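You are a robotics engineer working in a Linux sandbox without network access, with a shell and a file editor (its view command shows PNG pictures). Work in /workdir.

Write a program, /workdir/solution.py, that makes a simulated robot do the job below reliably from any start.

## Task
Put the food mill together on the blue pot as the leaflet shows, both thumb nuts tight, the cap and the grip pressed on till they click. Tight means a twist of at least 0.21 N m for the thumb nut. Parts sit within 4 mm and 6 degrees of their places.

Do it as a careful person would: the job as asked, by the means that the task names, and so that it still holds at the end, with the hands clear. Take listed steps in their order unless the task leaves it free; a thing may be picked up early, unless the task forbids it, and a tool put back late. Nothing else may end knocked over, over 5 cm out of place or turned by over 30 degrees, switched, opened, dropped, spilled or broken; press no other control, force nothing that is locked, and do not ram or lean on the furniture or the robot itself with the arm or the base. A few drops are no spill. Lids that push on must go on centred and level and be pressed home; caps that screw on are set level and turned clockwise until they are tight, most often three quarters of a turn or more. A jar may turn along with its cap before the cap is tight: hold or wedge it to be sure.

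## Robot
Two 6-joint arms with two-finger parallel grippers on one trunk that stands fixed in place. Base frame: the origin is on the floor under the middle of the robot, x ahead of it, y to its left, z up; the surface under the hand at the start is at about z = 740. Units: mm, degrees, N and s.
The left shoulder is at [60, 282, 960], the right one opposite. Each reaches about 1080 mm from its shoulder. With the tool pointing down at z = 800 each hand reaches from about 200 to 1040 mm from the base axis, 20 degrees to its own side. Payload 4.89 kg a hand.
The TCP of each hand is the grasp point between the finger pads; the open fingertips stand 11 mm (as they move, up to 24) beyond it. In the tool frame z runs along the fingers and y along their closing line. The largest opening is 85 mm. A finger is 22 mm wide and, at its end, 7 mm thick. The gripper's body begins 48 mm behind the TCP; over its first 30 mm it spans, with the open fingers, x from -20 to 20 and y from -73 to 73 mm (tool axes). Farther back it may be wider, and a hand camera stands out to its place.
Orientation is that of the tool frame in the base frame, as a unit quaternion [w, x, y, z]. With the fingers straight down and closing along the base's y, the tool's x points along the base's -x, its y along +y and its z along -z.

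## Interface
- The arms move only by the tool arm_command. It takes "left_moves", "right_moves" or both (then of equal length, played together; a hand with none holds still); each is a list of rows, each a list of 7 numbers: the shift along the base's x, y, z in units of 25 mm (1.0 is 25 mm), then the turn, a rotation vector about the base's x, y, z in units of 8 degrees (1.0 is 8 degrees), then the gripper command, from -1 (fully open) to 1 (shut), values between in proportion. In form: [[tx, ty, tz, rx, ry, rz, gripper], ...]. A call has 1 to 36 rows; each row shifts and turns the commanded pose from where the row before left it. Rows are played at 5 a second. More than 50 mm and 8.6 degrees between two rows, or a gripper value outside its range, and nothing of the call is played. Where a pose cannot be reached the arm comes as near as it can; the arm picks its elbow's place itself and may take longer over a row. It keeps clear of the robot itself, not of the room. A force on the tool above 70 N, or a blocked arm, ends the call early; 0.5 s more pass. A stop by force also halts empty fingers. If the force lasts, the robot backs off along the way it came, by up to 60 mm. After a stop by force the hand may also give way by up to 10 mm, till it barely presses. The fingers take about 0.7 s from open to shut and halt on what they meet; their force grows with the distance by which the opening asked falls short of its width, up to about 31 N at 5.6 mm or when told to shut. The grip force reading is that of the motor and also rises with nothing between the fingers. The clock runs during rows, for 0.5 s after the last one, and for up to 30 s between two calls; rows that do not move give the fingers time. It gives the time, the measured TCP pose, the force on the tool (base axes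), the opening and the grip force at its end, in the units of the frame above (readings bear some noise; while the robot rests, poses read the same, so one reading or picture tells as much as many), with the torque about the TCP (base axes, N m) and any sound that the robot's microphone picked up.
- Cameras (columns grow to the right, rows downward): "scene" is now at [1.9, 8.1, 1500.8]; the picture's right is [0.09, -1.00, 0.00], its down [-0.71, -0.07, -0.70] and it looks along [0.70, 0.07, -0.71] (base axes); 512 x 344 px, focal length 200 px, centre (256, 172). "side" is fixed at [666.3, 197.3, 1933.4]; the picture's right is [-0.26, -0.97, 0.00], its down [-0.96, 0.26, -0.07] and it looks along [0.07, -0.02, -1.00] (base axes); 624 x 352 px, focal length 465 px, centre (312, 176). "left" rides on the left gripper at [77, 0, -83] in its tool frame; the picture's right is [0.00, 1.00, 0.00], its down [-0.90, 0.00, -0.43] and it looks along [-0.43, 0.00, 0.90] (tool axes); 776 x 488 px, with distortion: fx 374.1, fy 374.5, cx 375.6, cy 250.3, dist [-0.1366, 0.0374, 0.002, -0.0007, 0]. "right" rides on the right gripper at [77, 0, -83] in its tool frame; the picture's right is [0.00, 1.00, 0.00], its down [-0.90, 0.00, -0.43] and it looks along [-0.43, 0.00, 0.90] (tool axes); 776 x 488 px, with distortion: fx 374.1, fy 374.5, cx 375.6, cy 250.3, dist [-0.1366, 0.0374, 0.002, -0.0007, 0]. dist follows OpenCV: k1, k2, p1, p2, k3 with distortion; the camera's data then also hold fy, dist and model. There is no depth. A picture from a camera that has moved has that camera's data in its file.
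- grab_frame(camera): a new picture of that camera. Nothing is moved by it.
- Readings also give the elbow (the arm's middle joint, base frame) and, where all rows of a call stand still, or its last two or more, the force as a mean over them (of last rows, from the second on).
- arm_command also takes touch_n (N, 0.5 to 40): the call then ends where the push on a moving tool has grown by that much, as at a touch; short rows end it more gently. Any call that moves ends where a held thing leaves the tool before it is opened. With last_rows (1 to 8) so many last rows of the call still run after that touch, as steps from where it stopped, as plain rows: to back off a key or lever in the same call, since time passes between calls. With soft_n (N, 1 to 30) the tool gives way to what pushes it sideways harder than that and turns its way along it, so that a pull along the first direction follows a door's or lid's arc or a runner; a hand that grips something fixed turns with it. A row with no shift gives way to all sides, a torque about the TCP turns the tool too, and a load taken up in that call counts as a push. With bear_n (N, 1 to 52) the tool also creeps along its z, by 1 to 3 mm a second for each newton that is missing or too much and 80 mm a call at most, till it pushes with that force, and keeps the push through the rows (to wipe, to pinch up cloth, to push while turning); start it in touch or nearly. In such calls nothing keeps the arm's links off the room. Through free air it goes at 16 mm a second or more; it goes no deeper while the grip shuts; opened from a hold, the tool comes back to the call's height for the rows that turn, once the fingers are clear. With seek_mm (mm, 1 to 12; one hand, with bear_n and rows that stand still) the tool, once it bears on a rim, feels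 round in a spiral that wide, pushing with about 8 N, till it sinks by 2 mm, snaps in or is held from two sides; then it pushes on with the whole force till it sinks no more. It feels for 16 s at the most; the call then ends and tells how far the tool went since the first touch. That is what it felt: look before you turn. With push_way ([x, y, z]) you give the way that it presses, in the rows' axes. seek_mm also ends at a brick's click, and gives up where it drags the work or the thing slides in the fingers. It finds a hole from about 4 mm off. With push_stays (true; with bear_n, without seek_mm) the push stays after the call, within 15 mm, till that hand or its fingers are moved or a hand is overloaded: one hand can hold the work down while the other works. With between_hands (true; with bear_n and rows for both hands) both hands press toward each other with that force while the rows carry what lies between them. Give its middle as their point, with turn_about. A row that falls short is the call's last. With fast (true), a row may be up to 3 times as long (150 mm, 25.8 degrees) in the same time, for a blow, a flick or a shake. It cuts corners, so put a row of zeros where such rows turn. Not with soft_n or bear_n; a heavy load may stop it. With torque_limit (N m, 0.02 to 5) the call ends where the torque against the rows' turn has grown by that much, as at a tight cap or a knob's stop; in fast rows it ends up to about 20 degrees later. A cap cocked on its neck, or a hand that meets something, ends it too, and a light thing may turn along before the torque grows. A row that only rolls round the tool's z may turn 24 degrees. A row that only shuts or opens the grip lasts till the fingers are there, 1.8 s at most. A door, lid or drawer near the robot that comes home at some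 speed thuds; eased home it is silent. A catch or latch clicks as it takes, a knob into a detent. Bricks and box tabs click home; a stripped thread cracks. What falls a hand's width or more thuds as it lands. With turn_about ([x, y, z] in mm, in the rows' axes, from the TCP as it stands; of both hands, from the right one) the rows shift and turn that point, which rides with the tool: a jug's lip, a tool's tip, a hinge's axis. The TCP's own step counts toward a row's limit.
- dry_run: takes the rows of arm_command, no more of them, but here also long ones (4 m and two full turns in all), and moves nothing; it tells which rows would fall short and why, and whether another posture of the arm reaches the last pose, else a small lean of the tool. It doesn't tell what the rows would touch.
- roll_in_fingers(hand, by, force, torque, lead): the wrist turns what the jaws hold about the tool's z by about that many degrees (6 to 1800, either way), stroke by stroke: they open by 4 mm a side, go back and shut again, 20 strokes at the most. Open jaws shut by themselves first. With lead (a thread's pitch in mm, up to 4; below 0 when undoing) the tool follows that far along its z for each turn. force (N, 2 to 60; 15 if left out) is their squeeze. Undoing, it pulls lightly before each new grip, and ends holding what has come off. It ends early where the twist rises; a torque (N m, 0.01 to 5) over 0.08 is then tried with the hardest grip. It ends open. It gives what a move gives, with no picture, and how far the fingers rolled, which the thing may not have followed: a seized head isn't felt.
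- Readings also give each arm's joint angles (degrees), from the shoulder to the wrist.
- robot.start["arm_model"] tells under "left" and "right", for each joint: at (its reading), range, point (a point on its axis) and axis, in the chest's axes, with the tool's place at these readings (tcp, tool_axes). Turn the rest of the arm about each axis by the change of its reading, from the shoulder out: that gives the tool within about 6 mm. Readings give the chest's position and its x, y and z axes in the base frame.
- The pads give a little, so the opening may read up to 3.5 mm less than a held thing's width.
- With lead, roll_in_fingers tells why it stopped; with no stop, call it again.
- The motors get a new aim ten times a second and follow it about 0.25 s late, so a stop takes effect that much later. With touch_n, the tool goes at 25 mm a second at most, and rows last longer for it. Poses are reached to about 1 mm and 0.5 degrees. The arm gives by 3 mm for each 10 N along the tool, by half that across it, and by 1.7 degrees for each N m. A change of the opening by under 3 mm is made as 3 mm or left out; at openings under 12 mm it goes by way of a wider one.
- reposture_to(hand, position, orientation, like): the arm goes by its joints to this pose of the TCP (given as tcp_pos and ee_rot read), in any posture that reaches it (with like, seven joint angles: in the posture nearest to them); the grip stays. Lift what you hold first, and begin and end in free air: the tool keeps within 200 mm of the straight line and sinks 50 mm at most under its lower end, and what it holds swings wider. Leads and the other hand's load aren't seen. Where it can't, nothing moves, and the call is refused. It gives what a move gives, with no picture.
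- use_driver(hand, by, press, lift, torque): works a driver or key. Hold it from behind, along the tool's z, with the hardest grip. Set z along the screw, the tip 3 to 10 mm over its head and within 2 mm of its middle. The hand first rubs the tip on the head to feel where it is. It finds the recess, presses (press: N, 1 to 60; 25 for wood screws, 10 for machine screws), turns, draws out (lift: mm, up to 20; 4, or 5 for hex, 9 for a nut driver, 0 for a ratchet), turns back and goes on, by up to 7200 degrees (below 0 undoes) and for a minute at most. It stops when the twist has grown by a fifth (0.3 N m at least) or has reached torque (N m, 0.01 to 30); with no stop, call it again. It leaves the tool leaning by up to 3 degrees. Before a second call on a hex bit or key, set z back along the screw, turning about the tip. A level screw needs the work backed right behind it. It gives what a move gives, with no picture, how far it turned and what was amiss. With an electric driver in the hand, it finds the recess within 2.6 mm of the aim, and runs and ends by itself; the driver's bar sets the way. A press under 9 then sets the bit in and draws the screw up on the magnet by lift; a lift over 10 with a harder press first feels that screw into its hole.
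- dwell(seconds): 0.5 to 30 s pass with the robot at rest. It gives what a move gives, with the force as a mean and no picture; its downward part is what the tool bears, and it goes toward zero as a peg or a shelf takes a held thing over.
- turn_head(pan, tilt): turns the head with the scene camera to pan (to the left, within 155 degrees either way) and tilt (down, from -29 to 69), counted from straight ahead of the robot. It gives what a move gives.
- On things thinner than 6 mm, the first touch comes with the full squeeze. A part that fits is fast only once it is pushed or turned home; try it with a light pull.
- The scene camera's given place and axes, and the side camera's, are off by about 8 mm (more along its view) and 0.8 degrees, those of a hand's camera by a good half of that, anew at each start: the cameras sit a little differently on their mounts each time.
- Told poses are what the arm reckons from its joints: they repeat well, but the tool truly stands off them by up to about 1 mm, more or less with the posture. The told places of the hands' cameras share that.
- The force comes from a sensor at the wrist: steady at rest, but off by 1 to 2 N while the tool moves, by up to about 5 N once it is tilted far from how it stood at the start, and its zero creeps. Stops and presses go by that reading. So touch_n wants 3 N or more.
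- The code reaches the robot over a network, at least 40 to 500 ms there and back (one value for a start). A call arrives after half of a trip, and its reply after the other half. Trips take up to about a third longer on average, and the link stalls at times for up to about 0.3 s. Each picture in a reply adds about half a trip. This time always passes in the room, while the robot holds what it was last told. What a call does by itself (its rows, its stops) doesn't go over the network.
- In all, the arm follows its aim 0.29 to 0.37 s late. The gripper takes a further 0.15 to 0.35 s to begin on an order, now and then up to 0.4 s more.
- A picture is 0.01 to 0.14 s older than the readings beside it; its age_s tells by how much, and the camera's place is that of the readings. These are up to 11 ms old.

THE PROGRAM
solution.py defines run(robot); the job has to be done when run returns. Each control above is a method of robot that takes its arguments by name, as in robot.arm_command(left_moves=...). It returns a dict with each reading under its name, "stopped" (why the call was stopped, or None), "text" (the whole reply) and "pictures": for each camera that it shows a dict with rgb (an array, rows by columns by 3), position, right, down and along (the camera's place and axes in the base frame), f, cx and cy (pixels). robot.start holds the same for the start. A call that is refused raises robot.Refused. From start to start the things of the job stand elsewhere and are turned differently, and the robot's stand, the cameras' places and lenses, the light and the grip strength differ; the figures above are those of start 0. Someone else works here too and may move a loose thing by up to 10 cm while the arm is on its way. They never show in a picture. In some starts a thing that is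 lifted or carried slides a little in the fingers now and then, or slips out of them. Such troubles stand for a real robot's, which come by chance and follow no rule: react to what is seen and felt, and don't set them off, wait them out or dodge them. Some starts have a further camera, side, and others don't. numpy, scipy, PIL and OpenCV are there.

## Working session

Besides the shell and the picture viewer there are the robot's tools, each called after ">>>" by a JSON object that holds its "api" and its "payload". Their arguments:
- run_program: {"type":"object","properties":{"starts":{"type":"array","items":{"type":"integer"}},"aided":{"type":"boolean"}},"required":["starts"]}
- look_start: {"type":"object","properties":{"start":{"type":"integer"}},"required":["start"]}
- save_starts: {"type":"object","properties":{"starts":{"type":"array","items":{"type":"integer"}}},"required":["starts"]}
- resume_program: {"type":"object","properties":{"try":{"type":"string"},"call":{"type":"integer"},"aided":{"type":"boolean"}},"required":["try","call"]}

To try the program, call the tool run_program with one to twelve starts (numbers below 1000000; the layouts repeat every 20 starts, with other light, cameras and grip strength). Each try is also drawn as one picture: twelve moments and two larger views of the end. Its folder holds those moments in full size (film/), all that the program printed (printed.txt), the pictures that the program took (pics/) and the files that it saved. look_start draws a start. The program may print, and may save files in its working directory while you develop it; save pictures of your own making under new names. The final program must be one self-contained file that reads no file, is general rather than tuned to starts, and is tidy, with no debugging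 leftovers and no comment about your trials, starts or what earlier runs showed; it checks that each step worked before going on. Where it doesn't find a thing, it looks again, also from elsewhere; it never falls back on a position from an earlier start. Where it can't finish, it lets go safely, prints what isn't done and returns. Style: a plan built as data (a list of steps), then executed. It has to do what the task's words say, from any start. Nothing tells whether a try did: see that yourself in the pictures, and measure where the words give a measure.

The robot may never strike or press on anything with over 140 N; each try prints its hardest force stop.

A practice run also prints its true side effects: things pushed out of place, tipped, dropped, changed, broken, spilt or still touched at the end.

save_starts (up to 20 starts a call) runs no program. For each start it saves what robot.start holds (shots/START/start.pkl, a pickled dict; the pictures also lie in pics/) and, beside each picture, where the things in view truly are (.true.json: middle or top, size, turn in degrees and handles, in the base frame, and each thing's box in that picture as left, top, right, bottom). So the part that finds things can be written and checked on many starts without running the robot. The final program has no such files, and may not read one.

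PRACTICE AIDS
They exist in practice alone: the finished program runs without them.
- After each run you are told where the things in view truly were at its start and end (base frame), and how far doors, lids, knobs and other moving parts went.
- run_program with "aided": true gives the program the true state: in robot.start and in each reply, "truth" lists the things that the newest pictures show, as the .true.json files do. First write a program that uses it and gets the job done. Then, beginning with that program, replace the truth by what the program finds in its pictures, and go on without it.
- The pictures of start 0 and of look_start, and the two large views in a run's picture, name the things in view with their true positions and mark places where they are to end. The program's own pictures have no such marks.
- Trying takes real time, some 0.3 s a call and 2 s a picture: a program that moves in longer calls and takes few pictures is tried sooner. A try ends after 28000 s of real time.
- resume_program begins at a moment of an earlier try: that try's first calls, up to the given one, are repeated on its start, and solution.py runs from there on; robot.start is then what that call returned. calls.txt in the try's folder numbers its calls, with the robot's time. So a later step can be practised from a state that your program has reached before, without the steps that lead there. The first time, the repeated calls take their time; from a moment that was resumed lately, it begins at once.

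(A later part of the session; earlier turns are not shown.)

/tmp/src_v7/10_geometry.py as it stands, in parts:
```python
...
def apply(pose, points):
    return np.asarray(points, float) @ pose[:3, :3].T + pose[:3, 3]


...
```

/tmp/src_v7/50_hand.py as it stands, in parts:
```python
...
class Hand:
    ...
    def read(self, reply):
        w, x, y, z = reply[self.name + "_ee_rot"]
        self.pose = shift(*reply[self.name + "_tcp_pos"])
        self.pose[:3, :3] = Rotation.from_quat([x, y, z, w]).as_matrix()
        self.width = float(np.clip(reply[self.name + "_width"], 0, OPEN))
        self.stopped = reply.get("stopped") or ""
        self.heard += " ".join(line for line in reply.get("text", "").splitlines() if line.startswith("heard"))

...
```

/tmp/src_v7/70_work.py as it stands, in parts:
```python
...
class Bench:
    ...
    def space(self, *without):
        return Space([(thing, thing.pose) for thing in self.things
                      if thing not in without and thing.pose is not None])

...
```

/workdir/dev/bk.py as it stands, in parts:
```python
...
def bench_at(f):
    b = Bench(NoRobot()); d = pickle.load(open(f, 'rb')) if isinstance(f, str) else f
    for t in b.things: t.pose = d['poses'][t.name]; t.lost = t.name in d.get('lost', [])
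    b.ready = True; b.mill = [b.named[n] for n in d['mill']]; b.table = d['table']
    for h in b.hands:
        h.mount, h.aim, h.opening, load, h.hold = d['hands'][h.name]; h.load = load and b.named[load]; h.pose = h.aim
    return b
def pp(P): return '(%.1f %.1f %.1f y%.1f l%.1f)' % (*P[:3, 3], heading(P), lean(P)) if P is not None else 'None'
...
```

```bash
cd /workdir; cat src/40_find.py; cat dev/bk.py dev/simplan.py dev/build.sh dev/endchk.py
```

```text
# ----------------------------------------------------------------------------------------------
# Finding things on the table
# ----------------------------------------------------------------------------------------------

RESTS = {       # how a thing can lie, the likeliest way first: how far it leans, and to which of its sides
    "sweeper": [(0, 0), (115.3, 7), (19.2, 202)], "spring": [(0, 0), (90, 0)], "collar": [(0, 0), (90, 0)],
    "bar": [(0, 0), (90, 90), (177.2, 0)], "nut": [(0, 0), (180, 0), (90, 0), (44.5, 0)],
    "crank": [(0, 0), (90, 87), (90, -87), (165.6, 180)], "cap": [(0, 0), (90, 0), (146, 0), (180, 0)],
    "grip": [(83.7, 0), (0, 0), (180, 0)],
}
SYMMETRY = {"pot": 180, "bar": 180, "bowl": 360, "sweeper": 360, "crank": 360}
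STEEL, RED = (-0.21, 0.35, 0.1), (0.66, 0.26, -0.78)
TINTS = {       # against the table's wood: the logarithms of red / green, blue / green and green
    "crank": RED, "cap": RED, "nut": (-0.21, 0.37, -0.7), "grip": (0.1, -0.12, -0.18),
    "collar": (-0.2, 0.34, 0.38), "spring": (-0.16, 0.32, -0.27), "bowl": (-0.18, 0.33, -0.34),
}
ON_TABLE = (6, 6, 0, 0, 0, 6)       # the slack of a thing that is known to rest on the table
SURE = 0.3                          # the merit from which a thing counts as found
UNMOVED = {"bar": 0.62, "crank": 0.55}      # long parts still match in part when moved along themselves


class Thing:
    """A thing in the room. Its pose is None at first; while it is `lost`, that is where it last was."""

    def __init__(self, name):
        self.name, self.kind = name, name.split()[-1]
        self.solids = SHAPES[self.kind]
        self.cloud = surface(self.solids, 5.0)
        self.size = np.linalg.norm(self.cloud, axis=1).max()
        self.span = np.ptp(self.cloud, axis=0)[:2].min()
        self.middle = (self.cloud.min(0) + self.cloud.max(0)) / 2
        tilts = [turn(y=angle) @ turn(z=-side) for angle, side in RESTS.get(self.kind, [(0, 0)])]
        self.rests = [raised(tilt, TABLE - self.foot(tilt)) for tilt in tilts]
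        self.pose, self.lost = None, True
        self.berth = None       # where it was last taken from the table
        self.searches = 0       # how often it has been lost
        self.false_alarms = 0   # how often it seemed gone, and was found in the same place

    def foot(self, pose):
        """The height of the thing's lowest point at a pose."""
        return apply(pose, self.cloud)[:, 2].min()

    def on_table(self):
        """Does it lie on the table in one of its usual ways?"""
        usual = max(rest[2, :3] @ self.pose[2, :3] for rest in self.rests) > 0.99
        return usual and self.foot(self.pose) < TABLE + 3

    def yaws(self, rest, step):
        """The turns about the vertical that make a difference to the thing as it rests."""
        return np.arange(0, 360 if 10 < lean(rest) < 170 else SYMMETRY.get(self.kind, 1), step)

    def guesses(self, seen):
        """All ways in which the thing might rest on the table, if it was seen at about this pose."""
        nearest = max(self.rests, key=lambda rest: rest[2, :3] @ seen[2, :3])
        middle, bearing = apply(seen, self.middle), heading(seen @ inv(nearest))
        turned = [turn(z=bearing + yaw) @ rest for rest in self.rests for yaw in self.yaws(rest, 30)]
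        return [shift(*(middle - apply(pose, self.middle))[:2]) @ pose for pose in turned]

    def tumbles(self, seen):
        """Attitudes that the thing may have after a fall: any if it is round, else near the one seen."""
        dice = np.random.default_rng(self.searches)
        if self.kind in SYMMETRY:
            steps = dice.normal(size=(900, 3)) * np.linspace(3, 30, 900)[:, None]
            rolls = dice.choice((0, 0, 90, -90, 180) if self.kind in ("bar", "crank") else (0,), 900)
            poses = [turn(*step) @ seen @ turn(x=roll) for step, roll in zip(steps, rolls)]
        else:
            lowest = -1 if max(map(lean, self.rests)) > 170 else 0
            poses = [turn(z=137.5 * k) @ turn(y=math.degrees(math.acos(height)))
                     for k, height in enumerate(np.linspace(1, lowest, 200))]
        return poses

    def others(self, things):
        return [other for other in things if other is not self and other.pose is not None]

    def screens(self, things, pose):
        """What of the other things might hide this one at a pose."""
        return [(other.solids, other.pose) for other in self.others(things)
                if apart(other.pose, pose) < self.size + 2.5 * other.size]

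    def outline(self, pose):
        """Some points of the edges that show from straight above, and their tangents."""
        points, tangents, weights = edges_seen(self.solids, pose, np.array([1.0, 2.0, 5e3]), 3.0)
        pick = np.unique(np.searchsorted(weights.cumsum(), np.arange(0.5, 100) / 100 * weights.sum()))
        return apply(pose, points[pick]), tangents[pick] @ pose[:3, :3].T

    def tint(self, pose, views, screens):
        """The colour that the views show where the thing would be, well inside its outline."""
        tints = []
        for view in views:
            points = apply(pose, self.cloud[::1 + len(self.cloud) // 300])
            for solids, place in [(self.solids, pose), *screens]:
                points = points[~blocked(solids, place, points, view.eye)]
            if len(points) > 10:
                points = 0.75 * points + 0.25 * points.mean(0)
                seen = view.unhidden(view.pixels(points))
                tints += [np.median(view.tints(points[seen]), 0)] if seen.sum() > 10 else []
        return np.median(tints, 0) if tints else np.ones(3)

    def sighting(self, pose, views, things, slack=ON_TABLE, by_colour=0.15):
        """Fits the thing from a guess. Returns how well it matches there, and the pose."""
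        screens = self.screens(things, pose)
        pose, support = fit(self.solids, pose, views, slack, screens)
        tint = np.array(TINTS.get(self.kind, STEEL))
        miss = (self.tint(pose, views, screens) - tint) / ([0.06, 0.06, 0.3] + 0.25 * np.abs(tint))
        return support * math.exp(-0.5 * by_colour * miss @ miss), pose

    def fits_in(self, pose, things):
        """Could the thing lie so, borne by the table or by other things and not cutting into them?"""
        others = np.vstack([apply(other.pose, other.cloud) for other in self.others(things)
                            if not other.lost and other.kind != "leaflet"])
        height, gap = self.foot(pose) - TABLE, cKDTree(others).query(apply(pose, self.cloud))[0].min()
        return height > -4 and min(height, gap) < 5 and sunk(self.solids, pose, others) < 3

    def make_out(self, guess, reach, views, things):
        """The best sighting within reach of a guess: in one of the thing's usual rests if that is
        convincing, else in any attitude."""
        sightings = [self.sighting(pose, views, things) for pose in self.guesses(guess) if vacant(self, pose, things)]
        if all(merit < 0.65 for merit, _ in sightings):
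            middle, reach = apply(guess, self.middle)[:2], reach + self.size
            chart = Chart(views, middle - reach, middle + reach, max(2.0, self.size / 25))
            for pose in chart.matches_aloft(self, guess, 30):
                merit, pose = self.sighting(pose, views, things, (4, 4, 5, 8, 8, 8))
                sightings.append((merit - 0.08, pose))
        sightings.sort(key=lambda sighting: -sighting[0])
        return next((sighting for sighting in sightings if self.fits_in(sighting[1], things)), (0.0, guess))


class Chart:
    """The edges that views show over a patch of the table, laid out on one level after another."""

    def __init__(self, views, low, high, cell):
        self.views, self.cell = views, cell
        axes = [np.arange(a, b, cell) for a, b in zip(low, high)]
        self.grid = np.stack(np.meshgrid(*axes, [TABLE], indexing="ij"), -1)[:, :, 0]
        self.layers = {}

    def layer(self, level):
        if level not in self.layers:
            total, count = 0.0, 0.5
            for view in self.views:
                pixels = view.pixels(self.grid + [0, 0, 2 * self.cell * level])
                edge = edge_field(view.colours(pixels))
                seen = ndimage.binary_erosion(view.unhidden(pixels)) & view.unexplained(pixels)
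                total, count = total + seen * edge / (np.abs(edge) + 0.06 ** 2), count + seen
            self.layers[level] = ndimage.gaussian_filter(total / count, 0.7).astype(np.complex64)
        return self.layers[level]

    def score(self, points, tangents):
        """For each cell: how well an outline, shifted there, lies along edges."""
        total = np.zeros(self.grid.shape[:2], np.float32)
        cells = np.round((points - [0, 0, TABLE]) / self.cell / [1, 1, 2]).astype(int)
        for (i, j, level), (x, y, _) in zip(cells, tangents):
            here = np.s_[max(-i, 0):-i if i > 0 else None, max(-j, 0):-j if j > 0 else None]
            there = np.s_[max(i, 0):i if i < 0 else None, max(j, 0):j if j < 0 else None]
            total[here] -= (self.layer(level)[there] * complex(y, -x) ** 2).real
        return total / len(cells)

    def matches(self, thing, rest, things, count):
        """The free places at which the thing's outline from above lies best along edges."""
        points, tangents = thing.outline(rest)
        turns = [turn(z=yaw) for yaw in thing.yaws(rest, math.degrees(2.5 * self.cell / thing.size))]
        best, which = np.full(self.grid.shape[:2], -1.0), 0
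        for k, turned in enumerate(turns):
            score = self.score(apply(turned, points), apply(turned, tangents))
            best, which = np.maximum(best, score), np.where(score > best, k, which)
        peaks = np.argwhere(best == ndimage.maximum_filter(best, 5 + int(thing.size / self.cell)))
        places = (shift(*self.grid[peak][:2]) @ turns[which[peak]] @ rest
                  for peak in sorted(map(tuple, peaks), key=lambda peak: -best[peak]))
        return itertools.islice((pose for pose in places if vacant(thing, pose, things)), count)

    def match_aloft(self, thing, attitude):
        """The best score of a thing in an attitude at any place and height, and its pose there."""
        pose = shift(*-apply(attitude, thing.middle)) @ attitude
        pose = raised(pose, TABLE - thing.foot(pose))
        points, tangents = thing.outline(pose)
        heights = np.arange(0, 150, 2 * self.cell)
        scores = np.array([self.score(points + [0, 0, height], tangents) for height in heights])
        level, *cell = np.unravel_index(scores.argmax(), scores.shape)
        return scores.max(), shift(*self.grid[tuple(cell)][:2], heights[level]) @ pose

    def matches_aloft(self, thing, seen, count):
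        """The best matches of a thing that may lie on others."""
        attitudes, rated, dice = thing.tumbles(seen), [], np.random.default_rng(thing.searches)
        for _ in range(3 if thing.kind in SYMMETRY else 1):
            rated += [self.match_aloft(thing, attitude) for attitude in attitudes]
            rated.sort(key=lambda pair: -pair[0])
            attitudes = [turn(*step) @ pose for _, pose in rated[:15] for step in dice.normal(0, 6, (10, 3))]
        return [pose for _, pose in rated[:count]]

    def sightings(self, wanted, things, every_rest, by_colour):
        """The merits and poses of the matches with the wanted things, the surest first."""
        sightings = [(*thing.sighting(pose, self.views, things, by_colour=by_colour), thing)
                     for thing in wanted for rest in thing.rests[:None if every_rest else 1]
                     for pose in self.matches(thing, rest, things, 8)]
        return sorted(sightings, key=lambda sighting: -sighting[0])

    def find(self, wanted, things, every_rest=False):
        """Gives each wanted thing the pose that matches best."""
        for merit, pose, thing in self.sightings(wanted, things, every_rest, by_colour=1.0):
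            if merit > SURE and thing.lost and vacant(thing, pose, things):
                thing.pose, thing.lost = pose, False

    def bare(self):
        """The cells in which some view shows wood."""
        return np.any([view.unhidden(view.pixels(self.grid))
                       & (np.abs(view.tints(self.grid)) < [0.09, 0.15, 0.5]).all(-1)
                       for view in self.views], 0)

    def table_sides(self, inset):
        """Lines (a, b, c), set in from the table's edges; a x + b y + c is below 0 inside of them."""
        labels, _ = ndimage.label(ndimage.binary_opening(self.bare, iterations=2))
        top = labels == np.bincount(labels[labels > 0]).argmax()
        return ConvexHull(self.grid[top][:, :2]).equations + [0, 0, inset]

    def find_leaflet(self, leaflet):
        """The leaflet's stand is where no view shows wood, with wood before it and at its sides."""
        around = np.mgrid[-40:41, -40:41, 0:1].reshape(3, 81, 81).transpose(1, 2, 0) * self.cell
        best = 0.6
        for yaw in range(0, 360, 3):
            x, y, _ = apply(turn(z=-yaw), around).transpose(2, 0, 1)
            under = (np.abs(x) < 210) & (y > 0) & (y < 100)
            beside = (np.abs(x) < 250) & (y > -25) & (y < 100) & ~under
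            kernel = beside / beside.sum() - under / under.sum()
            score = cv2.filter2D(self.bare.astype(np.float32), -1, kernel, borderType=cv2.BORDER_CONSTANT)
            if score.max() > best:
                best = score.max()
                leaflet.pose = shift(*self.grid.reshape(-1, 3)[score.argmax()]) @ turn(z=yaw)
                leaflet.lost = False


def vacant(thing, pose, things):
    """Does no other thing stand on the spot where the thing would have its middle?"""
    middle = apply(pose, thing.middle)
    points = np.vstack([(0, 0, 0), *[apply(other.pose, other.cloud) for other in thing.others(things)
                                     if not other.lost]])
    return np.linalg.norm((points - middle)[points[:, 2] < middle[2] + 45, :2], axis=1).min() > 6
# an offline Bench from a checkpoint: b = bench_at(ck)
exec(open('/workdir/dev/rl.py').read())
class NoRobot:
    start = {h + k: v for h in ('left', 'right') for k, v in (('_ee_rot', [0, 0, 1, 0]), ('_tcp_pos', [500, 0, 1100]), ('_width', 85))}
    class Refused(Exception): pass
def bench_at(f):
    b = Bench(NoRobot()); d = pickle.load(open(f, 'rb')) if isinstance(f, str) else f
    for t in b.things: t.pose = d['poses'][t.name]; t.lost = t.name in d.get('lost', [])
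    b.ready = True; b.mill = [b.named[n] for n in d['mill']]; b.table = d['table']
    for h in b.hands:
        h.mount, h.aim, h.opening, load, h.hold = d['hands'][h.name]; h.load = load and b.named[load]; h.pose = h.aim
    return b
def pp(P): return '(%.1f %.1f %.1f y%.1f l%.1f)' % (*P[:3, 3], heading(P), lean(P)) if P is not None else 'None'
np.set_printoptions(precision=1, suppress=True, linewidth=200)
# offline planning test on the 20 layouts, with truth
exec(open('/workdir/dev/ld.py').read())
import time,os
class FakeRobot:
    def __init__(s,k): s.start=pickle.load(open(f'/workdir/shots/{k}/start.pkl','rb'))
def layout(k):
    T={}
    for f in glob.glob(f'/workdir/shots/{k}/pics/*.true.json'):
        for t in json.load(open(f))['things']:
            n=NAMES.get(t['name'])
            if n is None: continue
            P=true_pose(t)
            if n=='nut': n='first nut' if 'first nut' not in T or apart(T['first nut'],P)<5 else 'second nut'
            if n=='pot' and heading(P)>0: P=P@turn(z=180)
            T[n]=P
    for f in RECS+RECS7:
        if int(f.split('start')[1].split('/')[0])%20==k: T['leaflet']=pickle.load(open(f.replace('rec.pkl','det.pkl'),'rb'))[1]['leaflet']
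    return T
def bench(k,seed=0):
    b=Bench(FakeRobot(k)); T=layout(k); rng=np.random.default_rng(seed+k)
    for n,t in b.named.items(): t.pose=T[n]; t.lost=False
    g=b.named['grip']; c=apply(g.pose,[0,0,23]); g.pose=shift(*c[:2])@turn(z=rng.uniform(0,360))@shift(-23)@g.rests[0]
    b.table=pickle.load(open('/workdir/dev/tables.pkl','rb'))[k]
    for h in b.hands: h.aim=h.home
    return b
def settle(b,t):
    t.lost=False
    if len(t.rests)>1:
        r=max(t.rests,key=lambda rest:rest[2,:3]@t.pose[2,:3]); P=turn(z=heading(t.pose@inv(r)))@r
        t.pose=shift(*(apply(t.pose,t.middle)-apply(P,t.middle))[:2])@P
def fake(b,out):
    """Replaces the robot by bookkeeping."""
    def play(self,poses,opening=None,**o):
        self.opening=self.opening if opening is None else opening
        path=[self.aim,*poses]
        for p,q in zip(path,path[1:]):
            d=offset(p,q); assert np.linalg.norm(d[:3])<50 and np.linalg.norm(d[3:])<8.6,d
        if self.spare(np.array(poses)).min()<-7: out.append('REACH%.0f'%self.spare(np.array(poses)).min())
        (last,middle,first),_=self.wrist(np.array(poses)); bend=np.degrees(np.arccos(np.abs((unit(first-middle)*np.array(poses)[:,:3,2]).sum(1))))
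        if bend.min()<42: out.append('B%.0f'%bend.min())
        self.aim=self.pose=poses[-1]; self.width=self.opening or self.w
    Hand.play=play; Hand.look=lambda s:None
    Bench.confirm=lambda *a:None; Bench.look_for=settle; Bench.find_mill=lambda s:setattr(s.base,'lost',False); Bench.look_at_load=lambda *a:None
    def take(self,thing,hand,grasp):
        hand.w=grasp.width; out.append(thing.name[:3]+':'+hand.name[0].upper()+('%.0f'%grasp.strain if grasp.strain>1 else '')); TAKE(self,thing,hand,grasp)
    Bench.close_on=take
TAKE=Bench.close_on
if __name__=='__main__':
  for k in eval(sys.argv[1]):
    b=bench(k,int(sys.argv[2]) if len(sys.argv)>2 else 0); out=[f'{k}:']; fake(b,out); t0=time.time(); p0=b.named['pot'].pose
    try: b.make_room()
    except Setback as e: out.append('FAIL '+str(e))
    d=offset(p0,b.named['pot'].pose); out.append('[%.0f %.0f %.0f]'%(d[0],d[1],d[5]))
    for name in SEATS:
        t=b.named[name]; t1=time.time()
        if len(sys.argv)>3 and len(t.rests)>1:
            r=t.rests[min(int(sys.argv[3]),len(t.rests)-1)]; c=apply(t.pose,t.middle); P=turn(z=np.random.default_rng(k).uniform(0,360))@r; t.pose=shift(*(c-apply(P,t.middle))[:2])@P
        try:
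            b.bring(t); b.left.move(b.seat(t)@inv(b.left.hold)); t.pose=b.seat(t); b.let_go(b.left)
        except Setback as e:
            if os.environ.get('TB'): import traceback; traceback.print_exc(); pickle.dump(dict(poses={t.name:t.pose for t in b.things},mill=[t.name for t in b.mill],table=b.table,hands={h.name:(h.mount,h.aim,h.opening,h.load and h.load.name,h.hold) for h in b.hands}),open('/tmp/fail.pkl','wb'))
            out.append('FAIL:'+name+('' if 'no way to bring' in str(e) else ' '+str(e))); t.pose=b.planned(b.pot.pose)[name]
            for h in b.hands: h.load=None; h.aim=h.home
        b.mill.append(t)
        try: b.circle(b.left,b.pot.pose,(-55,55),70)
        except Setback as e: out.append('INSP '+str(e))
        try:
            if t.kind=='nut': b.reach_for(t,b.left,b.best_grasp(t)); b.back_off(b.left)
            if name in('second nut','cap'): out.append('h%d'%len(b.holds(b.named['bar'],shift(2,2)))); b.drag(b.named['bar'],shift(2,2),2.0); b.inspect=lambda *a,**k:None; b.circle(b.left,b.pot.pose,(-90,90),120)
            if name=='second nut': s_=b.named['sweeper']; b.drag(s_,s_.pose@turn(z=2)@inv(s_.pose))
            if name=='crank': t.pose=b.settled(t)
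        except Setback as e: out.append('X '+str(e))
        if time.time()-t1>8: out.append('(%ds)'%(time.time()-t1))
    print(' '.join(out),'%ds'%(time.time()-t0),flush=True)
#!/bin/bash
# usage: dev/build.sh [extra files]  -> solution.py
cd /workdir && cat src/*.py "$@" > solution.py && python3 -c "import ast;ast.parse(open('solution.py').read())" && wc -l solution.py
# end state from the truth printouts: rows = start, pot(x,y,yaw), bowl, disc, sweeper, spring, collar, bar, crank, nutA, nutB, grip, cap (x,y,z,yaw)
import numpy as np, sys
def check(line):
    v=[float(x) for x in line.split()]; start=int(v[0]); pot=np.array(v[1:4]); P=np.array(v[4:]).reshape(-1,4)
    bowl,disc,sw,sp,col,bar,cr,n1,n2,gr,cap=P
    w=lambda a,s:(a+s/2)%s-s/2
    d=lambda yaw:np.array([np.cos(np.radians(yaw)),np.sin(np.radians(yaw))])
    pyaw=bowl[3]+w(pot[2]-bowl[3],180); c=pot[:2]; u=d(pyaw)
    due=dict(bowl=(bowl,c+45*d(pyaw-90),840),disc=(disc,c,804),sweeper=(sw,c,854),spring=(sp,c,843),collar=(col,c,863),bar=(bar,c,877),crank=(cr,c+35*u,902),grip=(gr,c+70*u,916.5),cap=(cap,c,911))
    for k,n in enumerate((n1,n2)): due['nut%d'%k]=(n,c+110*u*np.sign((n[:2]-c)@u),888)
    e={k:np.hypot(np.linalg.norm(p[:2]-q),p[2]-z) for k,(p,q,z) in due.items()}
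    a=dict(bowl=w(bowl[3]-pyaw,360),bar=w(bar[3]-pyaw,180),sweeper=w(sw[3]-pyaw,360),crank=w(cr[3]-pyaw,360))
    k=max(e,key=e.get); j=max(a,key=lambda k:abs(a[k]))
    print(start,'worst vs pot frame: %s %.1f mm; %s %.0f deg'%(k,e[k],j,a[j]),' '.join('%s %.1f'%(k[:4],x) for k,x in e.items()))
for line in open(sys.argv[1]):
    if line.strip(): check(line)
```

```bash
cd /workdir; export OMP_NUM_THREADS=1 OPENBLAS_NUM_THREADS=1; ls runs/024_start8008/*.pkl | head -60; cat dev/rl.py | head -50; cat src/30_fit.py
```

```text
runs/024_start8008/ck_look_fordisc_27.pkl
runs/024_start8008/ck_make_room_128.pkl
runs/024_start8008/ck_make_room_170.pkl
runs/024_start8008/ck_make_room_18.pkl
runs/024_start8008/ck_make_room_212.pkl
runs/024_start8008/ck_make_room_254.pkl
runs/024_start8008/ck_make_room_27.pkl
runs/024_start8008/ck_make_room_296.pkl
runs/024_start8008/ck_make_room_338.pkl
runs/024_start8008/ck_make_room_380.pkl
runs/024_start8008/ck_make_room_87.pkl
runs/024_start8008/ck_put_asidecollar_49.pkl
runs/024_start8008/ck_put_asidedisc_18.pkl
runs/024_start8008/ck_put_asidedisc_39.pkl
runs/024_start8008/ck_put_asidefirstnut_61.pkl
runs/024_start8008/ck_put_asidegrip_71.pkl
runs/024_start8008/ck_recover_128.pkl
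runs/024_start8008/ck_recover_170.pkl
runs/024_start8008/ck_recover_212.pkl
runs/024_start8008/ck_recover_254.pkl
runs/024_start8008/ck_recover_26.pkl
runs/024_start8008/ck_recover_296.pkl
runs/024_start8008/ck_recover_338.pkl
runs/024_start8008/ck_recover_380.pkl
runs/024_start8008/ck_recover_422.pkl
runs/024_start8008/ck_recover_86.pkl
runs/024_start8008/truth.pkl
# load the looks of a run: R = Run('runs/015_start1005'); R.view(call); R.state(call)
exec(open('/workdir/dev/ld.py').read())
import re
class Run:
    def __init__(s, d):
        s.d = d if d.startswith('/') else '/workdir/' + d
        pics = [f for f in sorted(glob.glob(s.d + '/pics/*.png'), key=lambda f: int(os.path.basename(f).split('_')[0])) if not os.path.basename(f).startswith('000')]
        s.cks = sorted(glob.glob(s.d + '/ck_*.pkl'), key=lambda f: int(f.split('_')[-1][:-4]))
        ck = pickle.load(open(s.cks[-1], 'rb')); s.H = {h: FH(h, ck['hands'][h][0]) for h in ('left', 'right')}
        w = {'l': 85.2, 'r': 85.2}; s.looks = {}; s.tag = {}; tag = ''
        for l in open(s.d + '/log.txt'):
            if l.startswith('== ') and '->' not in l: tag = l[3:].strip()
            if m := re.match(r'\d+ t\d+ \S* ([lr]) .* w ([0-9.]+)', l): w[m[1]] = float(m[2])
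            if m := re.match(r'(\d+) look (\w)', l): s.looks[int(m[1])] = (pics[len(s.looks)], w[m[2]]); s.tag[int(m[1])] = tag
        s.truth = {}
        if os.path.exists(s.d + '/truth.pkl'):
            f = open(s.d + '/truth.pkl', 'rb')
            try:
                while True: n, t = pickle.load(f); s.truth[n] = t
            except EOFError: pass
    def view(s, n):
        f, w = s.looks[n]; return View(dv.load(f), s.H[f.split('_')[-1][:-4]], min(w, 85.2))
    def state(s, n):
        return pickle.load(open(next(f for f in s.cks + s.cks[-1:] if int(f.split('_')[-1][:-4]) >= n or f is s.cks[-1]), 'rb'))
def save_im(ims, name='/workdir/pics/m.png', cols=2):
    h = max(i.shape[0] for i in ims); w = max(i.shape[1] for i in ims); W = np.zeros((h * ((len(ims) + cols - 1) // cols), w * cols, 3), np.uint8)
    for k, i in enumerate(ims): W[k // cols * h:k // cols * h + i.shape[0], k % cols * w:k % cols * w + i.shape[1]] = i
    cv2.imwrite(name, W[..., ::-1])


# ----------------------------------------------------------------------------------------------
# Fitting shapes to the edges in pictures
# ----------------------------------------------------------------------------------------------

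def picture_pose(picture):
    pose = shift(*picture["position"])
    axes = np.array([picture["right"], picture["down"], picture["along"]], float).T
    pose[:3, :3] = Rotation.from_matrix(axes).as_matrix()
    return pose


def edge_field(image):
    """The relative contrast at each pixel as a complex number, whose angle is twice the direction
    across the edge, so that a step from dark to light and one from light to dark are alike."""
    slope = cv2.Sobel(image, -1, 1, 0) + 1j * cv2.Sobel(image, -1, 0, 1)
    return (slope ** 2).sum(-1) / (8 * (cv2.blur(image.mean(-1), (5, 5)) + 30)) ** 2


class View:
    """A picture from a hand's camera, with the pose of the tool and its opening at the time."""

    def __init__(self, picture, hand, width):
        self.hand, self.width = hand, width
        self.tool = picture_pose(picture) @ inv(TOLD_MOUNT)
        self.image = cv2.GaussianBlur(picture["rgb"].astype(np.float32), (0, 0), 0.7)
        self.focal = np.array([picture["f"], picture.get("fy", picture["f"])])
        self.centre = np.array([picture["cx"], picture["cy"]])
        self.lens = picture.get("dist", np.zeros(5))
        self.open = np.ones(self.image.shape[:2], np.uint8)
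        for solid in hand_solids(width):
            hull = cv2.convexHull(self.pixels(apply(self.tool, solid.surface(10))).astype(np.int32))
            cv2.fillConvexPoly(self.open, hull, 0)
        self.open = cv2.erode(self.open, np.ones((7, 7), np.uint8), borderValue=0)
        self.fresh = np.ones_like(self.open)        # 0 on the edges that known things account for

    @property
    def pose(self):
        return self.tool @ self.hand.mount

    @property
    def eye(self):
        return self.pose[:3, 3]

    def pixels(self, points):
        local = apply(inv(self.pose), points)
        depth = np.maximum(local[..., 2], 1.0)
        x, y = np.clip(local[..., 0] / depth, -2, 2), np.clip(local[..., 1] / depth, -2, 2)
        k1, k2, p1, p2, k3 = self.lens
        r2 = x * x + y * y
        scale = 1 + r2 * (k1 + r2 * (k2 + r2 * k3))
        bent = np.stack([x * scale + 2 * p1 * x * y + p2 * (r2 + 2 * x * x),
                         y * scale + 2 * p2 * x * y + p1 * (r2 + 2 * y * y)], -1)
        return bent * self.focal + self.centre

    def framed(self, pixels):
        return np.all((pixels > 3) & (pixels < np.array(self.image.shape[1::-1]) - 4), -1)

    def unhidden(self, pixels):
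        """Which pixels lie in the picture and beside the hand?"""
        return self.sample(self.open, pixels, cv2.INTER_NEAREST) > 0

    def unexplained(self, pixels):
        return self.sample(self.fresh, pixels, cv2.INTER_NEAREST) > 0

    def without(self, things):
        """The same view, in which the edges of these things tell nothing about any other."""
        view = copy.copy(self)
        view.fresh = self.fresh.copy()
        for thing in things:
            trace = Trace(thing.solids, thing.pose, self, thing.screens(things, thing.pose))
            for column, row in np.rint(trace.project(thing.pose)[0]).astype(int):
                cv2.circle(view.fresh, (column, row), 3, 0, -1)
        view.ridges = self.ridges * view.fresh
        return view

    def colours(self, pixels):
        return self.sample(self.image, pixels, cv2.INTER_CUBIC)

    def ridges(self):
        """The picture's edges, thinned and evened out, as complex numbers (see `edge_field`)."""
        edges = edge_field(self.image)
        edges /= cv2.dilate(np.abs(edges), np.ones((5, 5))) + 0.04 ** 2
        return np.pad(ndimage.gaussian_filter(edges[1:-1, 1:-1], 0.8), 1)

    def shades(self, points):
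        red, green, blue = np.moveaxis(np.log(self.colours(self.pixels(points)).clip(0) + 8), -1, 0)
        return np.stack([red - green, blue - green, green], -1)

    def tints(self, points):
        """The shades at points against the wood's, which is the warmest colour around."""
        way = self.pose[:3, 2]
        around = np.mgrid[-200:201:10, -200:201:10, 0:1].reshape(3, -1).T
        around = around + self.eye + way * (TABLE - self.eye[2]) / way[2]
        shades = self.shades(around[self.unhidden(self.pixels(around))])
        warmth = shades[:, 0] - shades[:, 1]
        return self.shades(points) - np.median(shades[warmth >= np.percentile(warmth, 60)], 0)

    @staticmethod
    def sample(image, pixels, method):
        grid = np.asarray(pixels if pixels.ndim == 3 else pixels[None], np.float32)
        values = cv2.remap(image, grid, None, method, borderMode=cv2.BORDER_REPLICATE)
        return values if pixels.ndim == 3 else values[0]


def edges_seen(solids, pose, eye, step):
    """The points, tangents and weights of a shape's edges that show from an eye, in its frame."""
    curves = []
    for solid in solids:
        if solid.drawn:
            points, tangents, weights = solid.edges(apply(inv(pose @ solid.at), eye), step)
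            curves.append((apply(solid.at, points), tangents @ solid.at[:3, :3].T, weights))
    points, tangents, weights = stack(curves)
    keep = weights > 0
    keep[keep] = ~blocked(solids, pose, apply(pose, points[keep]), eye)
    return points[keep], tangents[keep], weights[keep]


class Trace:
    """The visible edge points of a shape in one view. `screens` are what else may hide them."""

    def __init__(self, solids, pose, view, screens=()):
        middle = apply(pose, surface(solids[:1], 50).mean(0))
        step = 3.0 * np.linalg.norm(view.eye - middle) / view.focal[0]
        points, tangents, weights = edges_seen(solids, pose, view.eye, step)
        pixels = view.pixels(apply(pose, points))
        keep = view.framed(pixels) & view.unexplained(pixels)
        for others, place in screens:
            keep[keep] = ~blocked(others, place, apply(pose, points[keep]), view.eye)
        self.view = view
        self.points, self.tangents, self.weights = points[keep], tangents[keep], weights[keep]

    def project(self, pose):
        """The edge points' pixels and the directions across the edges there."""
        points = apply(pose, self.points)
        pixels = self.view.pixels(points)
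        along = unit(self.view.pixels(points + 0.1 * self.tangents @ pose[:3, :3].T) - pixels)
        return pixels, along[:, ::-1] * [1, -1]

    def score(self, poses):
        """For each of many poses near the first one: the weight of the points that lie along edges."""
        some = np.s_[::1 + len(self.points) // 250]
        across = self.project(poses[0])[1][some] @ [1, -1j]
        points = self.points[some] @ poses[:, :3, :3].transpose(0, 2, 1) + poses[:, None, :3, 3]
        column, row = np.moveaxis(np.rint(self.view.pixels(points)).astype(int), -1, 0)
        height, width = self.view.ridges.shape
        edges = self.view.ridges[row.clip(0, height - 1), column.clip(0, width - 1)]
        return (edges @ (self.weights[some] * across ** 2)).real * some.step

    def match(self, pose, reach):
        """For each point: how far across the picture's edge lies, in pixels, and how clear it is."""
        pixels, across = self.project(pose)
        if not len(pixels):
            return np.zeros(0), np.zeros(0), across
        taps = np.arange(-reach - 1.5, reach + 1.6, 0.5)
        strip = self.view.colours(pixels[:, None] + taps[None, :, None] * across[:, None])
        level = strip.mean((1, 2))[:, None] + 30.0
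        slope = np.linalg.norm(strip[:, 2:] - strip[:, :-2], axis=2) / level
        left, middle, right = slope[:, :-2], slope[:, 1:-1], slope[:, 2:]
        peak = (middle >= left) & (middle > right)
        merit = peak * np.sqrt(middle) * np.exp(-0.5 * (taps[2:-2] / reach) ** 2)
        best = np.arange(len(pixels)), merit.argmax(1)
        bend = np.minimum(left[best] - 2 * middle[best] + right[best], -1e-6)
        miss = taps[2:-2][best[1]] + 0.25 * (left[best] - right[best]) / bend
        clear = np.clip((middle[best] - 0.02) / 0.10, 0, 1) * peak[best]
        return np.where(peak[best], miss, 0.0), clear, across

    def equations(self, pose, reach):
        """Weighted rows of the fit: the pull of a shift of each point, and what it misses."""
        miss, clear, across = self.match(pose, reach)
        points = apply(pose, self.points)
        pixels = self.view.pixels(points)
        pull = np.stack([((self.view.pixels(points + 0.1 * axis) - pixels) * across).sum(1) / 0.1
                         for axis in np.eye(3)], 1)
        weight = np.sqrt(self.weights * clear) / (1 + (miss / (0.3 * reach)) ** 2)
        return points, pull * weight[:, None], miss * weight

    def support(self, pose, within=1.2):
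        """The weight of the points that lie on an edge of the picture, and that of all."""
        miss, clear, _ = self.match(pose, 2.0)
        return np.array([(self.weights * clear * (np.abs(miss) < within)).sum(), self.weights.sum()])


def traces_of(solids, pose, views, screens):
    return [Trace(solids, pose, view, [(hand_solids(view.width), view.tool), *screens])
            for view in views]


def levers(points, pull, pivot, axes=np.eye(3)):
    """How the misses answer a shift along `axes` and a turn about them at `pivot`."""
    return np.c_[pull @ axes, np.radians(np.cross(points - pivot, pull)) @ axes]


def search(traces, pose, slack, about):
    """Tries many steps from a pose, in units of the slack, and closes in on the best."""
    dice, total = np.random.default_rng(0), sum(trace.weights.sum() for trace in traces) + 5.0
    best = np.zeros((1, 6))
    for spread in (1.0, 0.3, 0.1, 0.05):
        strides = dice.normal(size=(900, 6)) * np.where(dice.random((900, 6)) < 0.15, 1.0, spread)
        steps = np.vstack([best, np.repeat(best, 900 // len(best), 0) + strides * (slack > 0)])
        moves = np.tile(np.eye(4), (len(steps), 1, 1))
        moves[:, :3, 3] = (steps * slack)[:, :3]
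        moves[:, :3, :3] = Rotation.from_rotvec((steps * slack)[:, 3:], degrees=True).as_matrix()
        poses = about @ moves @ inv(about) @ pose
        order = np.argsort(0.004 * (steps ** 2).sum(1) - sum(trace.score(poses) for trace in traces) / total)
        best = steps[order[:12]]
    return poses[order[0]], best[0]


def fit(solids, pose, views, slack, screens=(), about=None):
    """Pulls a shape onto its edges. `slack` is how far it may be off along and about the axes of
    the frame `about`. Returns the pose and the share of its edges that the pictures bear out."""
    about = shift(*pose[:3, 3]) if about is None else about
    axes, pivot, slack = about[:3, :3], about[:3, 3], np.asarray(slack, float)
    pose, moved = search(traces_of(solids, pose, views, screens), pose, slack, about)
    traces = traces_of(solids, pose, views, screens)
    for reach in (3, 3, 2, 2, 1.5, 1.5):
        rows = [trace.equations(pose, reach) for trace in traces]
        lever = np.vstack([levers(points, pull, pivot, axes) for points, pull, _ in rows]) * slack
        miss = np.concatenate([row[2] for row in rows])
        step = np.linalg.solve(lever.T @ lever + np.eye(6), lever.T @ miss - moved)
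        moved = moved + step
        pose = about @ shift(*(step * slack)[:3]) @ turn(*(step * slack)[3:]) @ inv(about) @ pose
    good, total = sum(trace.support(pose) for trace in traces)
    return pose, good / (total + 5.0)


def seat_camera(hand, views):
    """A first calibration, from the outline of the open fingers: they are dark in every view."""
    brightest = np.max([view.image[..., 0] for view in views], 0)
    dark = brightest < 0.55 * np.median(brightest)
    outside = ndimage.distance_transform_edt(~dark) - ndimage.distance_transform_edt(dark)
    outline = apply(views[0].tool, surface(pad_outline(4), 1.0))

    def misses(step):
        hand.mount = TOLD_MOUNT @ shift(*step)
        return ndimage.map_coordinates(outside, views[0].pixels(outline).T[::-1], order=1, mode="nearest")

    step = np.zeros(3)
    for scale in (8.0, 3.0, 1.5):
        step = least_squares(misses, step, loss="cauchy", f_scale=scale).x
    hand.mount = TOLD_MOUNT @ shift(*step)


def calibrate(hands, views, things, reaches):
    """Finds how the cameras truly sit on the hands, from the fingers and from things that stand
    on the table. The things' places are refined along with that."""
    slack = np.array([(5, 5, 7, 0.5, 0.5, 0.5)] * len(hands) + [(5, 5, 0, 0, 0, 5)] * len(things))
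    for reach in reaches:
        traces = [(None, Trace(pad_outline(30), view.tool, view)) for view in views]
        for thing in things:
            screens = thing.screens(things, thing.pose)
            traces += [(thing, trace) for trace in traces_of(thing.solids, thing.pose, views, screens)]
        for _ in range(3):
            normal, target = np.eye(slack.size), np.zeros(slack.size)
            target[:6 * len(hands)] = np.ravel([offset(hand.mount, TOLD_MOUNT) / slack[0] for hand in hands])
            for thing, trace in traces:
                view = trace.view
                points, pull, miss = trace.equations(thing.pose if thing else view.tool, reach)
                lever = np.zeros((len(points), *slack.shape))
                lever[:, hands.index(view.hand)] = -levers(points, pull, view.eye, view.tool[:3, :3])
                if thing:
                    lever[:, len(hands) + things.index(thing)] = levers(points, pull, thing.pose[:3, 3])
                lever = (lever * slack).reshape(len(points), slack.size)
                share = 1 / max(1, len(points) / 150) if thing else len(hands) / len(views)
                normal += share * lever.T @ lever
                target += share * lever.T @ miss
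            steps = np.linalg.solve(normal, target).reshape(-1, 6) * slack
            for hand, step in zip(hands, steps):
                hand.mount = nudged(hand.mount, step)
            for thing, step in zip(things, steps[len(hands):]):
                thing.pose = nudged(thing.pose, step)
```

```bash
cd /workdir; export OMP_NUM_THREADS=1 OPENBLAS_NUM_THREADS=1; cat > /tmp/t1.py <<'E'
exec(open('/workdir/dev/bk.py').read())
b=bench_at('/workdir/runs/024_start8008/ck_put_asidedisc_39.pkl')
for t in b.things: print(t.name, pp(t.pose), t.lost)
d=b.named['disc']; sp=b.space(d)
pts=apply(d.pose,d.cloud)
print([round(sp.tree.query(pts+[0,0,h])[0].min(),1) for h in range(0,120,5)])
E
python3 /tmp/t1.py; sed -n '/put_aside disc/,$p' runs/024_start8008/log.txt | sed -n 1,70p | cut -c1-200
```

```text
leaflet (1104.0 -88.0 740.0 y-84.0 l0.0) False
pot (907.8 144.8 740.0 y-90.0 l0.0) False
bowl (875.3 529.9 740.0 y54.8 l0.0) False
disc (949.2 -0.3 740.0 y-0.8 l0.0) False
sweeper (975.3 -234.8 740.0 y64.8 l0.0) False
spring (698.6 158.7 740.0 y0.0 l0.0) False
collar (776.8 183.4 740.0 y0.0 l0.0) False
bar (735.8 -95.6 740.0 y99.6 l0.0) False
first nut (735.1 250.5 740.0 y-0.2 l0.0) False
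second nut (654.0 -109.1 740.0 y-0.0 l0.0) False
crank (660.3 50.6 740.0 y92.1 l0.0) False
grip (776.3 50.1 751.9 y146.9 l83.7) False
cap (831.0 -147.0 740.0 y-0.2 l0.0) False
[np.float64(4.8), np.float64(3.7), np.float64(3.7), np.float64(3.6), np.float64(3.6), np.float64(3.5), np.float64(3.4), np.float64(3.3), np.float64(3.3), np.float64(3.2), np.float64(3.2), np.float64(3.1), np.float64(3.1), np.float64(0.9), np.float64(0.4), np.float64(0.6), np.float64(2.2), np.float64(2.9), np.float64(5.8), np.float64(10.4), np.float64(15.3), np.float64(20.2), np.float64(25.2), np.float64(30.1)]
== put_aside disc 
== take disc tilt 45
== reach_for disc tilt 45
19 t64  r 25 [ 353  93 -280]  -> [943.6 -77.7 819.4] F [ 2.5 -1.6 -0.1] T 0.13 0.24 0.19 w 32.0 
20 look right disc[1003.0, -78.0, 752.0] y-90.0 t0
    fit disc (1002.3 -78.0 740.0 y-2.4 l0.0) moved [-0.4 -0.3  0.   0.   0.  -2.4] sup 0.89
    tint disc -0.17 0.30 -0.25 factor 0.50
21 t66  r 1 [ 9  2 -10]  -> [952.5 -75.2 808.7] F [ 1.9 -1.6 -0.3] T 0.12 0.16 0.16 w 32.0 
22 t69  r 12 [ 40 -2 -39] touch_n=6 -> [991.9 -77.4 770.6] F [ 2.4 -1.9 -0.1] T 0.15 0.22 0.21 w 32.0 
23 t71  r 3 [0 0 0]  -> [991.8 -77.5 770.6] F [ 2.6 -2.2  0. ] T 0.15 0.25 0.21 w 11.9 
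== set_down  
24 t74  r 7 [-33 55 106]  -> [958.9 -22.4 876.4] F [ 1.9 -1.6 -1.3] T 0.14 0.16 0.20 w 11.9 
== INJECTED drop of disc table (969.0 -21.3 846.0 y5.9 l0.0)
25 t77  r 4 [0 0 0]  -> [958.9 -22.6 876.3] F [ 2.  -1.8 -0.3] T 0.16 0.15 0.20 w 36.7 
26 t79  r 4 [0 0 0]  -> [958.9 -22.5 876.3] F [ 2.  -1.6 -0.5] T 0.15 0.14 0.19 w 0.0 
== SETBACK in set_down : the disc slipped out of the fingers
== recover  
27 t81  r 5 [-49 -5 49]  -> [910.  -27.7 925.5] F [ 2.6 -1.4 -0.2] T 0.12 0.24 0.16 w 0.0 
== make_room  
== look_for disc 
28 t85  r 14 [-65 -29 74]  -> [ 844.9  -55.9 1000.1] F [0.5 0.3 0.4] T -0.04 0.07 0.01 w 85.3 
29 look right disc[950.0, 0.0, 752.0] y-81.0 t0
30 t88  r 9 [0 0 0]  -> [ 844.6  -57.  1000.2] F [0.7 0.2 0.3] T -0.03 0.09 0.00 w 85.3 
31 look right disc[950.0, 0.0, 752.0] y-81.0 t0
32 t90  r 9 [0 0 0]  -> [844.5 -56.9 999.7] F [0.3 0.2 0.3] T -0.02 0.02 0.02 w 85.3 
33 look right disc[950.0, 0.0, 752.0] y-81.0 t0
    sightings 0.86(949.0 -0.1 740.0 y-0.7 l0.0) 0.05(1043.2 -72.3 740.0 y0.0 l0.0) 0.05(1037.5 80.2 740.0 y-0.0 l0.0)
== examine disc 
34 t97  r 20 [-19 74 -50]  -> [825.8  16.6 948.8] F [0.  0.  0.6] T -0.01 -0.03 0.03 w 85.3 
35 look right disc[950.0, 0.0, 752.0] y-81.0 t0
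36 t100  r 11 [ 17 -32  1]  -> [843.2 -14.6 949.5] F [ 0.  -0.1 -0.1] T 0.01 -0.01 0.02 w 85.3 
37 look right disc[950.0, 0.0, 752.0] y-81.0 t0
38 t104  r 12 [ 27 -59  0]  -> [870.1 -73.  949.4] F [0.3 0.3 0.3] T -0.05 0.04 0.01 w 85.3 
39 look right disc[950.0, 0.0, 752.0] y-81.0 t0
    examine 0.85(949.2 -0.3 740.0 y-0.8 l0.0) of 0.85(949.2 -0.3 740.0 y-0.8 l0.0)
== found {'disc': '(949.2 -0.3 740.0 y-0.8 l0.0)'} cpu 2
== put_aside disc 
== take disc tilt 45
== reach_for disc tilt 45
40 t114  r 34 [ 36  32 -130]  -> [906.3 -41.5 819.4] F [ 1.  -0.5 -0.1] T 0.03 0.07 0.15 w 32.4 
41 look right disc[950.0, 0.0, 752.0] y-81.0 t0
    fit disc (949.5 0.8 740.0 y-0.6 l0.0) moved [0.3 1.1 0.  0.  0.  0.2] sup 0.96
    tint disc -0.23 0.40 0.06 factor 0.91
42 t115  r 1 [ 8  8 -11]  -> [913.1 -34.  808.2] F [ 0.7 -0.5  0.2] T -0.01 0.06 0.12 w 32.4 
43 t118  r 12 [ 29 28 -38] touch_n=6 -> [942.3  -6.5 769.5] F [ 0.7 -0.4  0.3] T -0.02 0.06 0.10 w 32.4 
44 t120  r 3 [0 0 0]  -> [942.5  -5.9 769.8] F [0.9 0.  0.2] T 0.00 0.03 0.09 w 11.9 
== set_down  
45 t128  r 29 [-196 346  22]  -> [745.5 339.7 795.3] F [-2.5 -3.6  5.2] T -0.13 -0.01 -0.04 w 11.5 
46 t129  r 4 [ 0  0 -15] touch_n=5 -> [745.4 340.1 778.5] F [-2.9 -3.   2.7] T -0.17 0.04 -0.02 w 11.5 
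47 t131  r 8 [ 0  0 -12] touch_n=4 -> [745.7 340.6 775.1] F [ 0.1  1.1 -0.5] T -0.14 -0.03 0.00 w 11.5 row 4: TOUCH
48 t132  r 3 [0 0 0]  -> [746.7 339.5 775.1] F [0.  1.7 0.3] T -0.24 -0.01 0.01 w 30.2 
49 t134  r 5 [-13 -48 50]  -> [734.2 292.4 824.3] F [0.  1.  0.5] T -0.17 0.00 0.00 w 30.2 
== put_aside collar 
== take collar tilt 0
== reach_for collar tilt 0
50 t145  r 36 [-210 -726 276]  -> [ 525.  -433.9 1100.3] F [0.  1.2 0.1] T -0.15 0.02 0.05 w 30.2 
51 t147  r 6 [ -54 -187  0]  -> [ 471.  -620.8 1100.4] F [0.4 0.  0.2] T 0.00 0.06 0.01 w 30.2 
52 t154  l 31 [ 307 -437 -264]  -> [777.  183.  837.2] F [-0.3  0.9  0.1] T -0.13 -0.05 0.01 w 48.2 
   MOVED pot [908. 145. 783.] [851. 439. 783.] t 0
   MOVED bowl [913. 504. 790.] [930. 581. 790.] t 0
53 look left collar[778.0, 184.0, 746.0] y125.0 t0
    fit collar (776.1 183.4 740.0 y0.1 l0.0) moved [-0.7 -0.   0.   0.   0.   0.1] sup 0.80
    tint collar -0.24 0.36 0.42 factor 0.93
54 t156  l 1 [ 0  0 -16]  -> [777.2 182.8 821.7] F [-0.2  0.4 -0.8] T -0.06 -0.03 0.03 w 48.2 
55 t159  l 12 [ -1  1 -55] touch_n=6 -> [776.2 183.6 766.4] F [0.3 0.6 0.3] T -0.08 0.04 0.02 w 48.2 
56 t161  l 3 [0 0 0]  -> [776.3 183.6 766.4] F [ 0.1  0.5 -0.4] T -0.06 0.02 0.03 w 28.1 
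== set_down  
57 t166  l 19 [ 51 -225  22]  -> [826.8 -40.9 788.1] F [-0.2  1.1  0.3] T -0.17 -0.03 0.01 w 28.1 
58 t167  l 4 [ 0  0 -15] touch_n=5 -> [826.8 -40.8 773.5] F [-1.   0.8 -0.2] T -0.12 -0.12 0.02 w 28.1 
59 t170  l 8 [ 0  0 -12] touch_n=4 -> [826.4 -40.8 766.2] F [-1.8  0.8  0.8] T -0.09 -0.20 0.03 w 28.1 row 8: TOUCH
```

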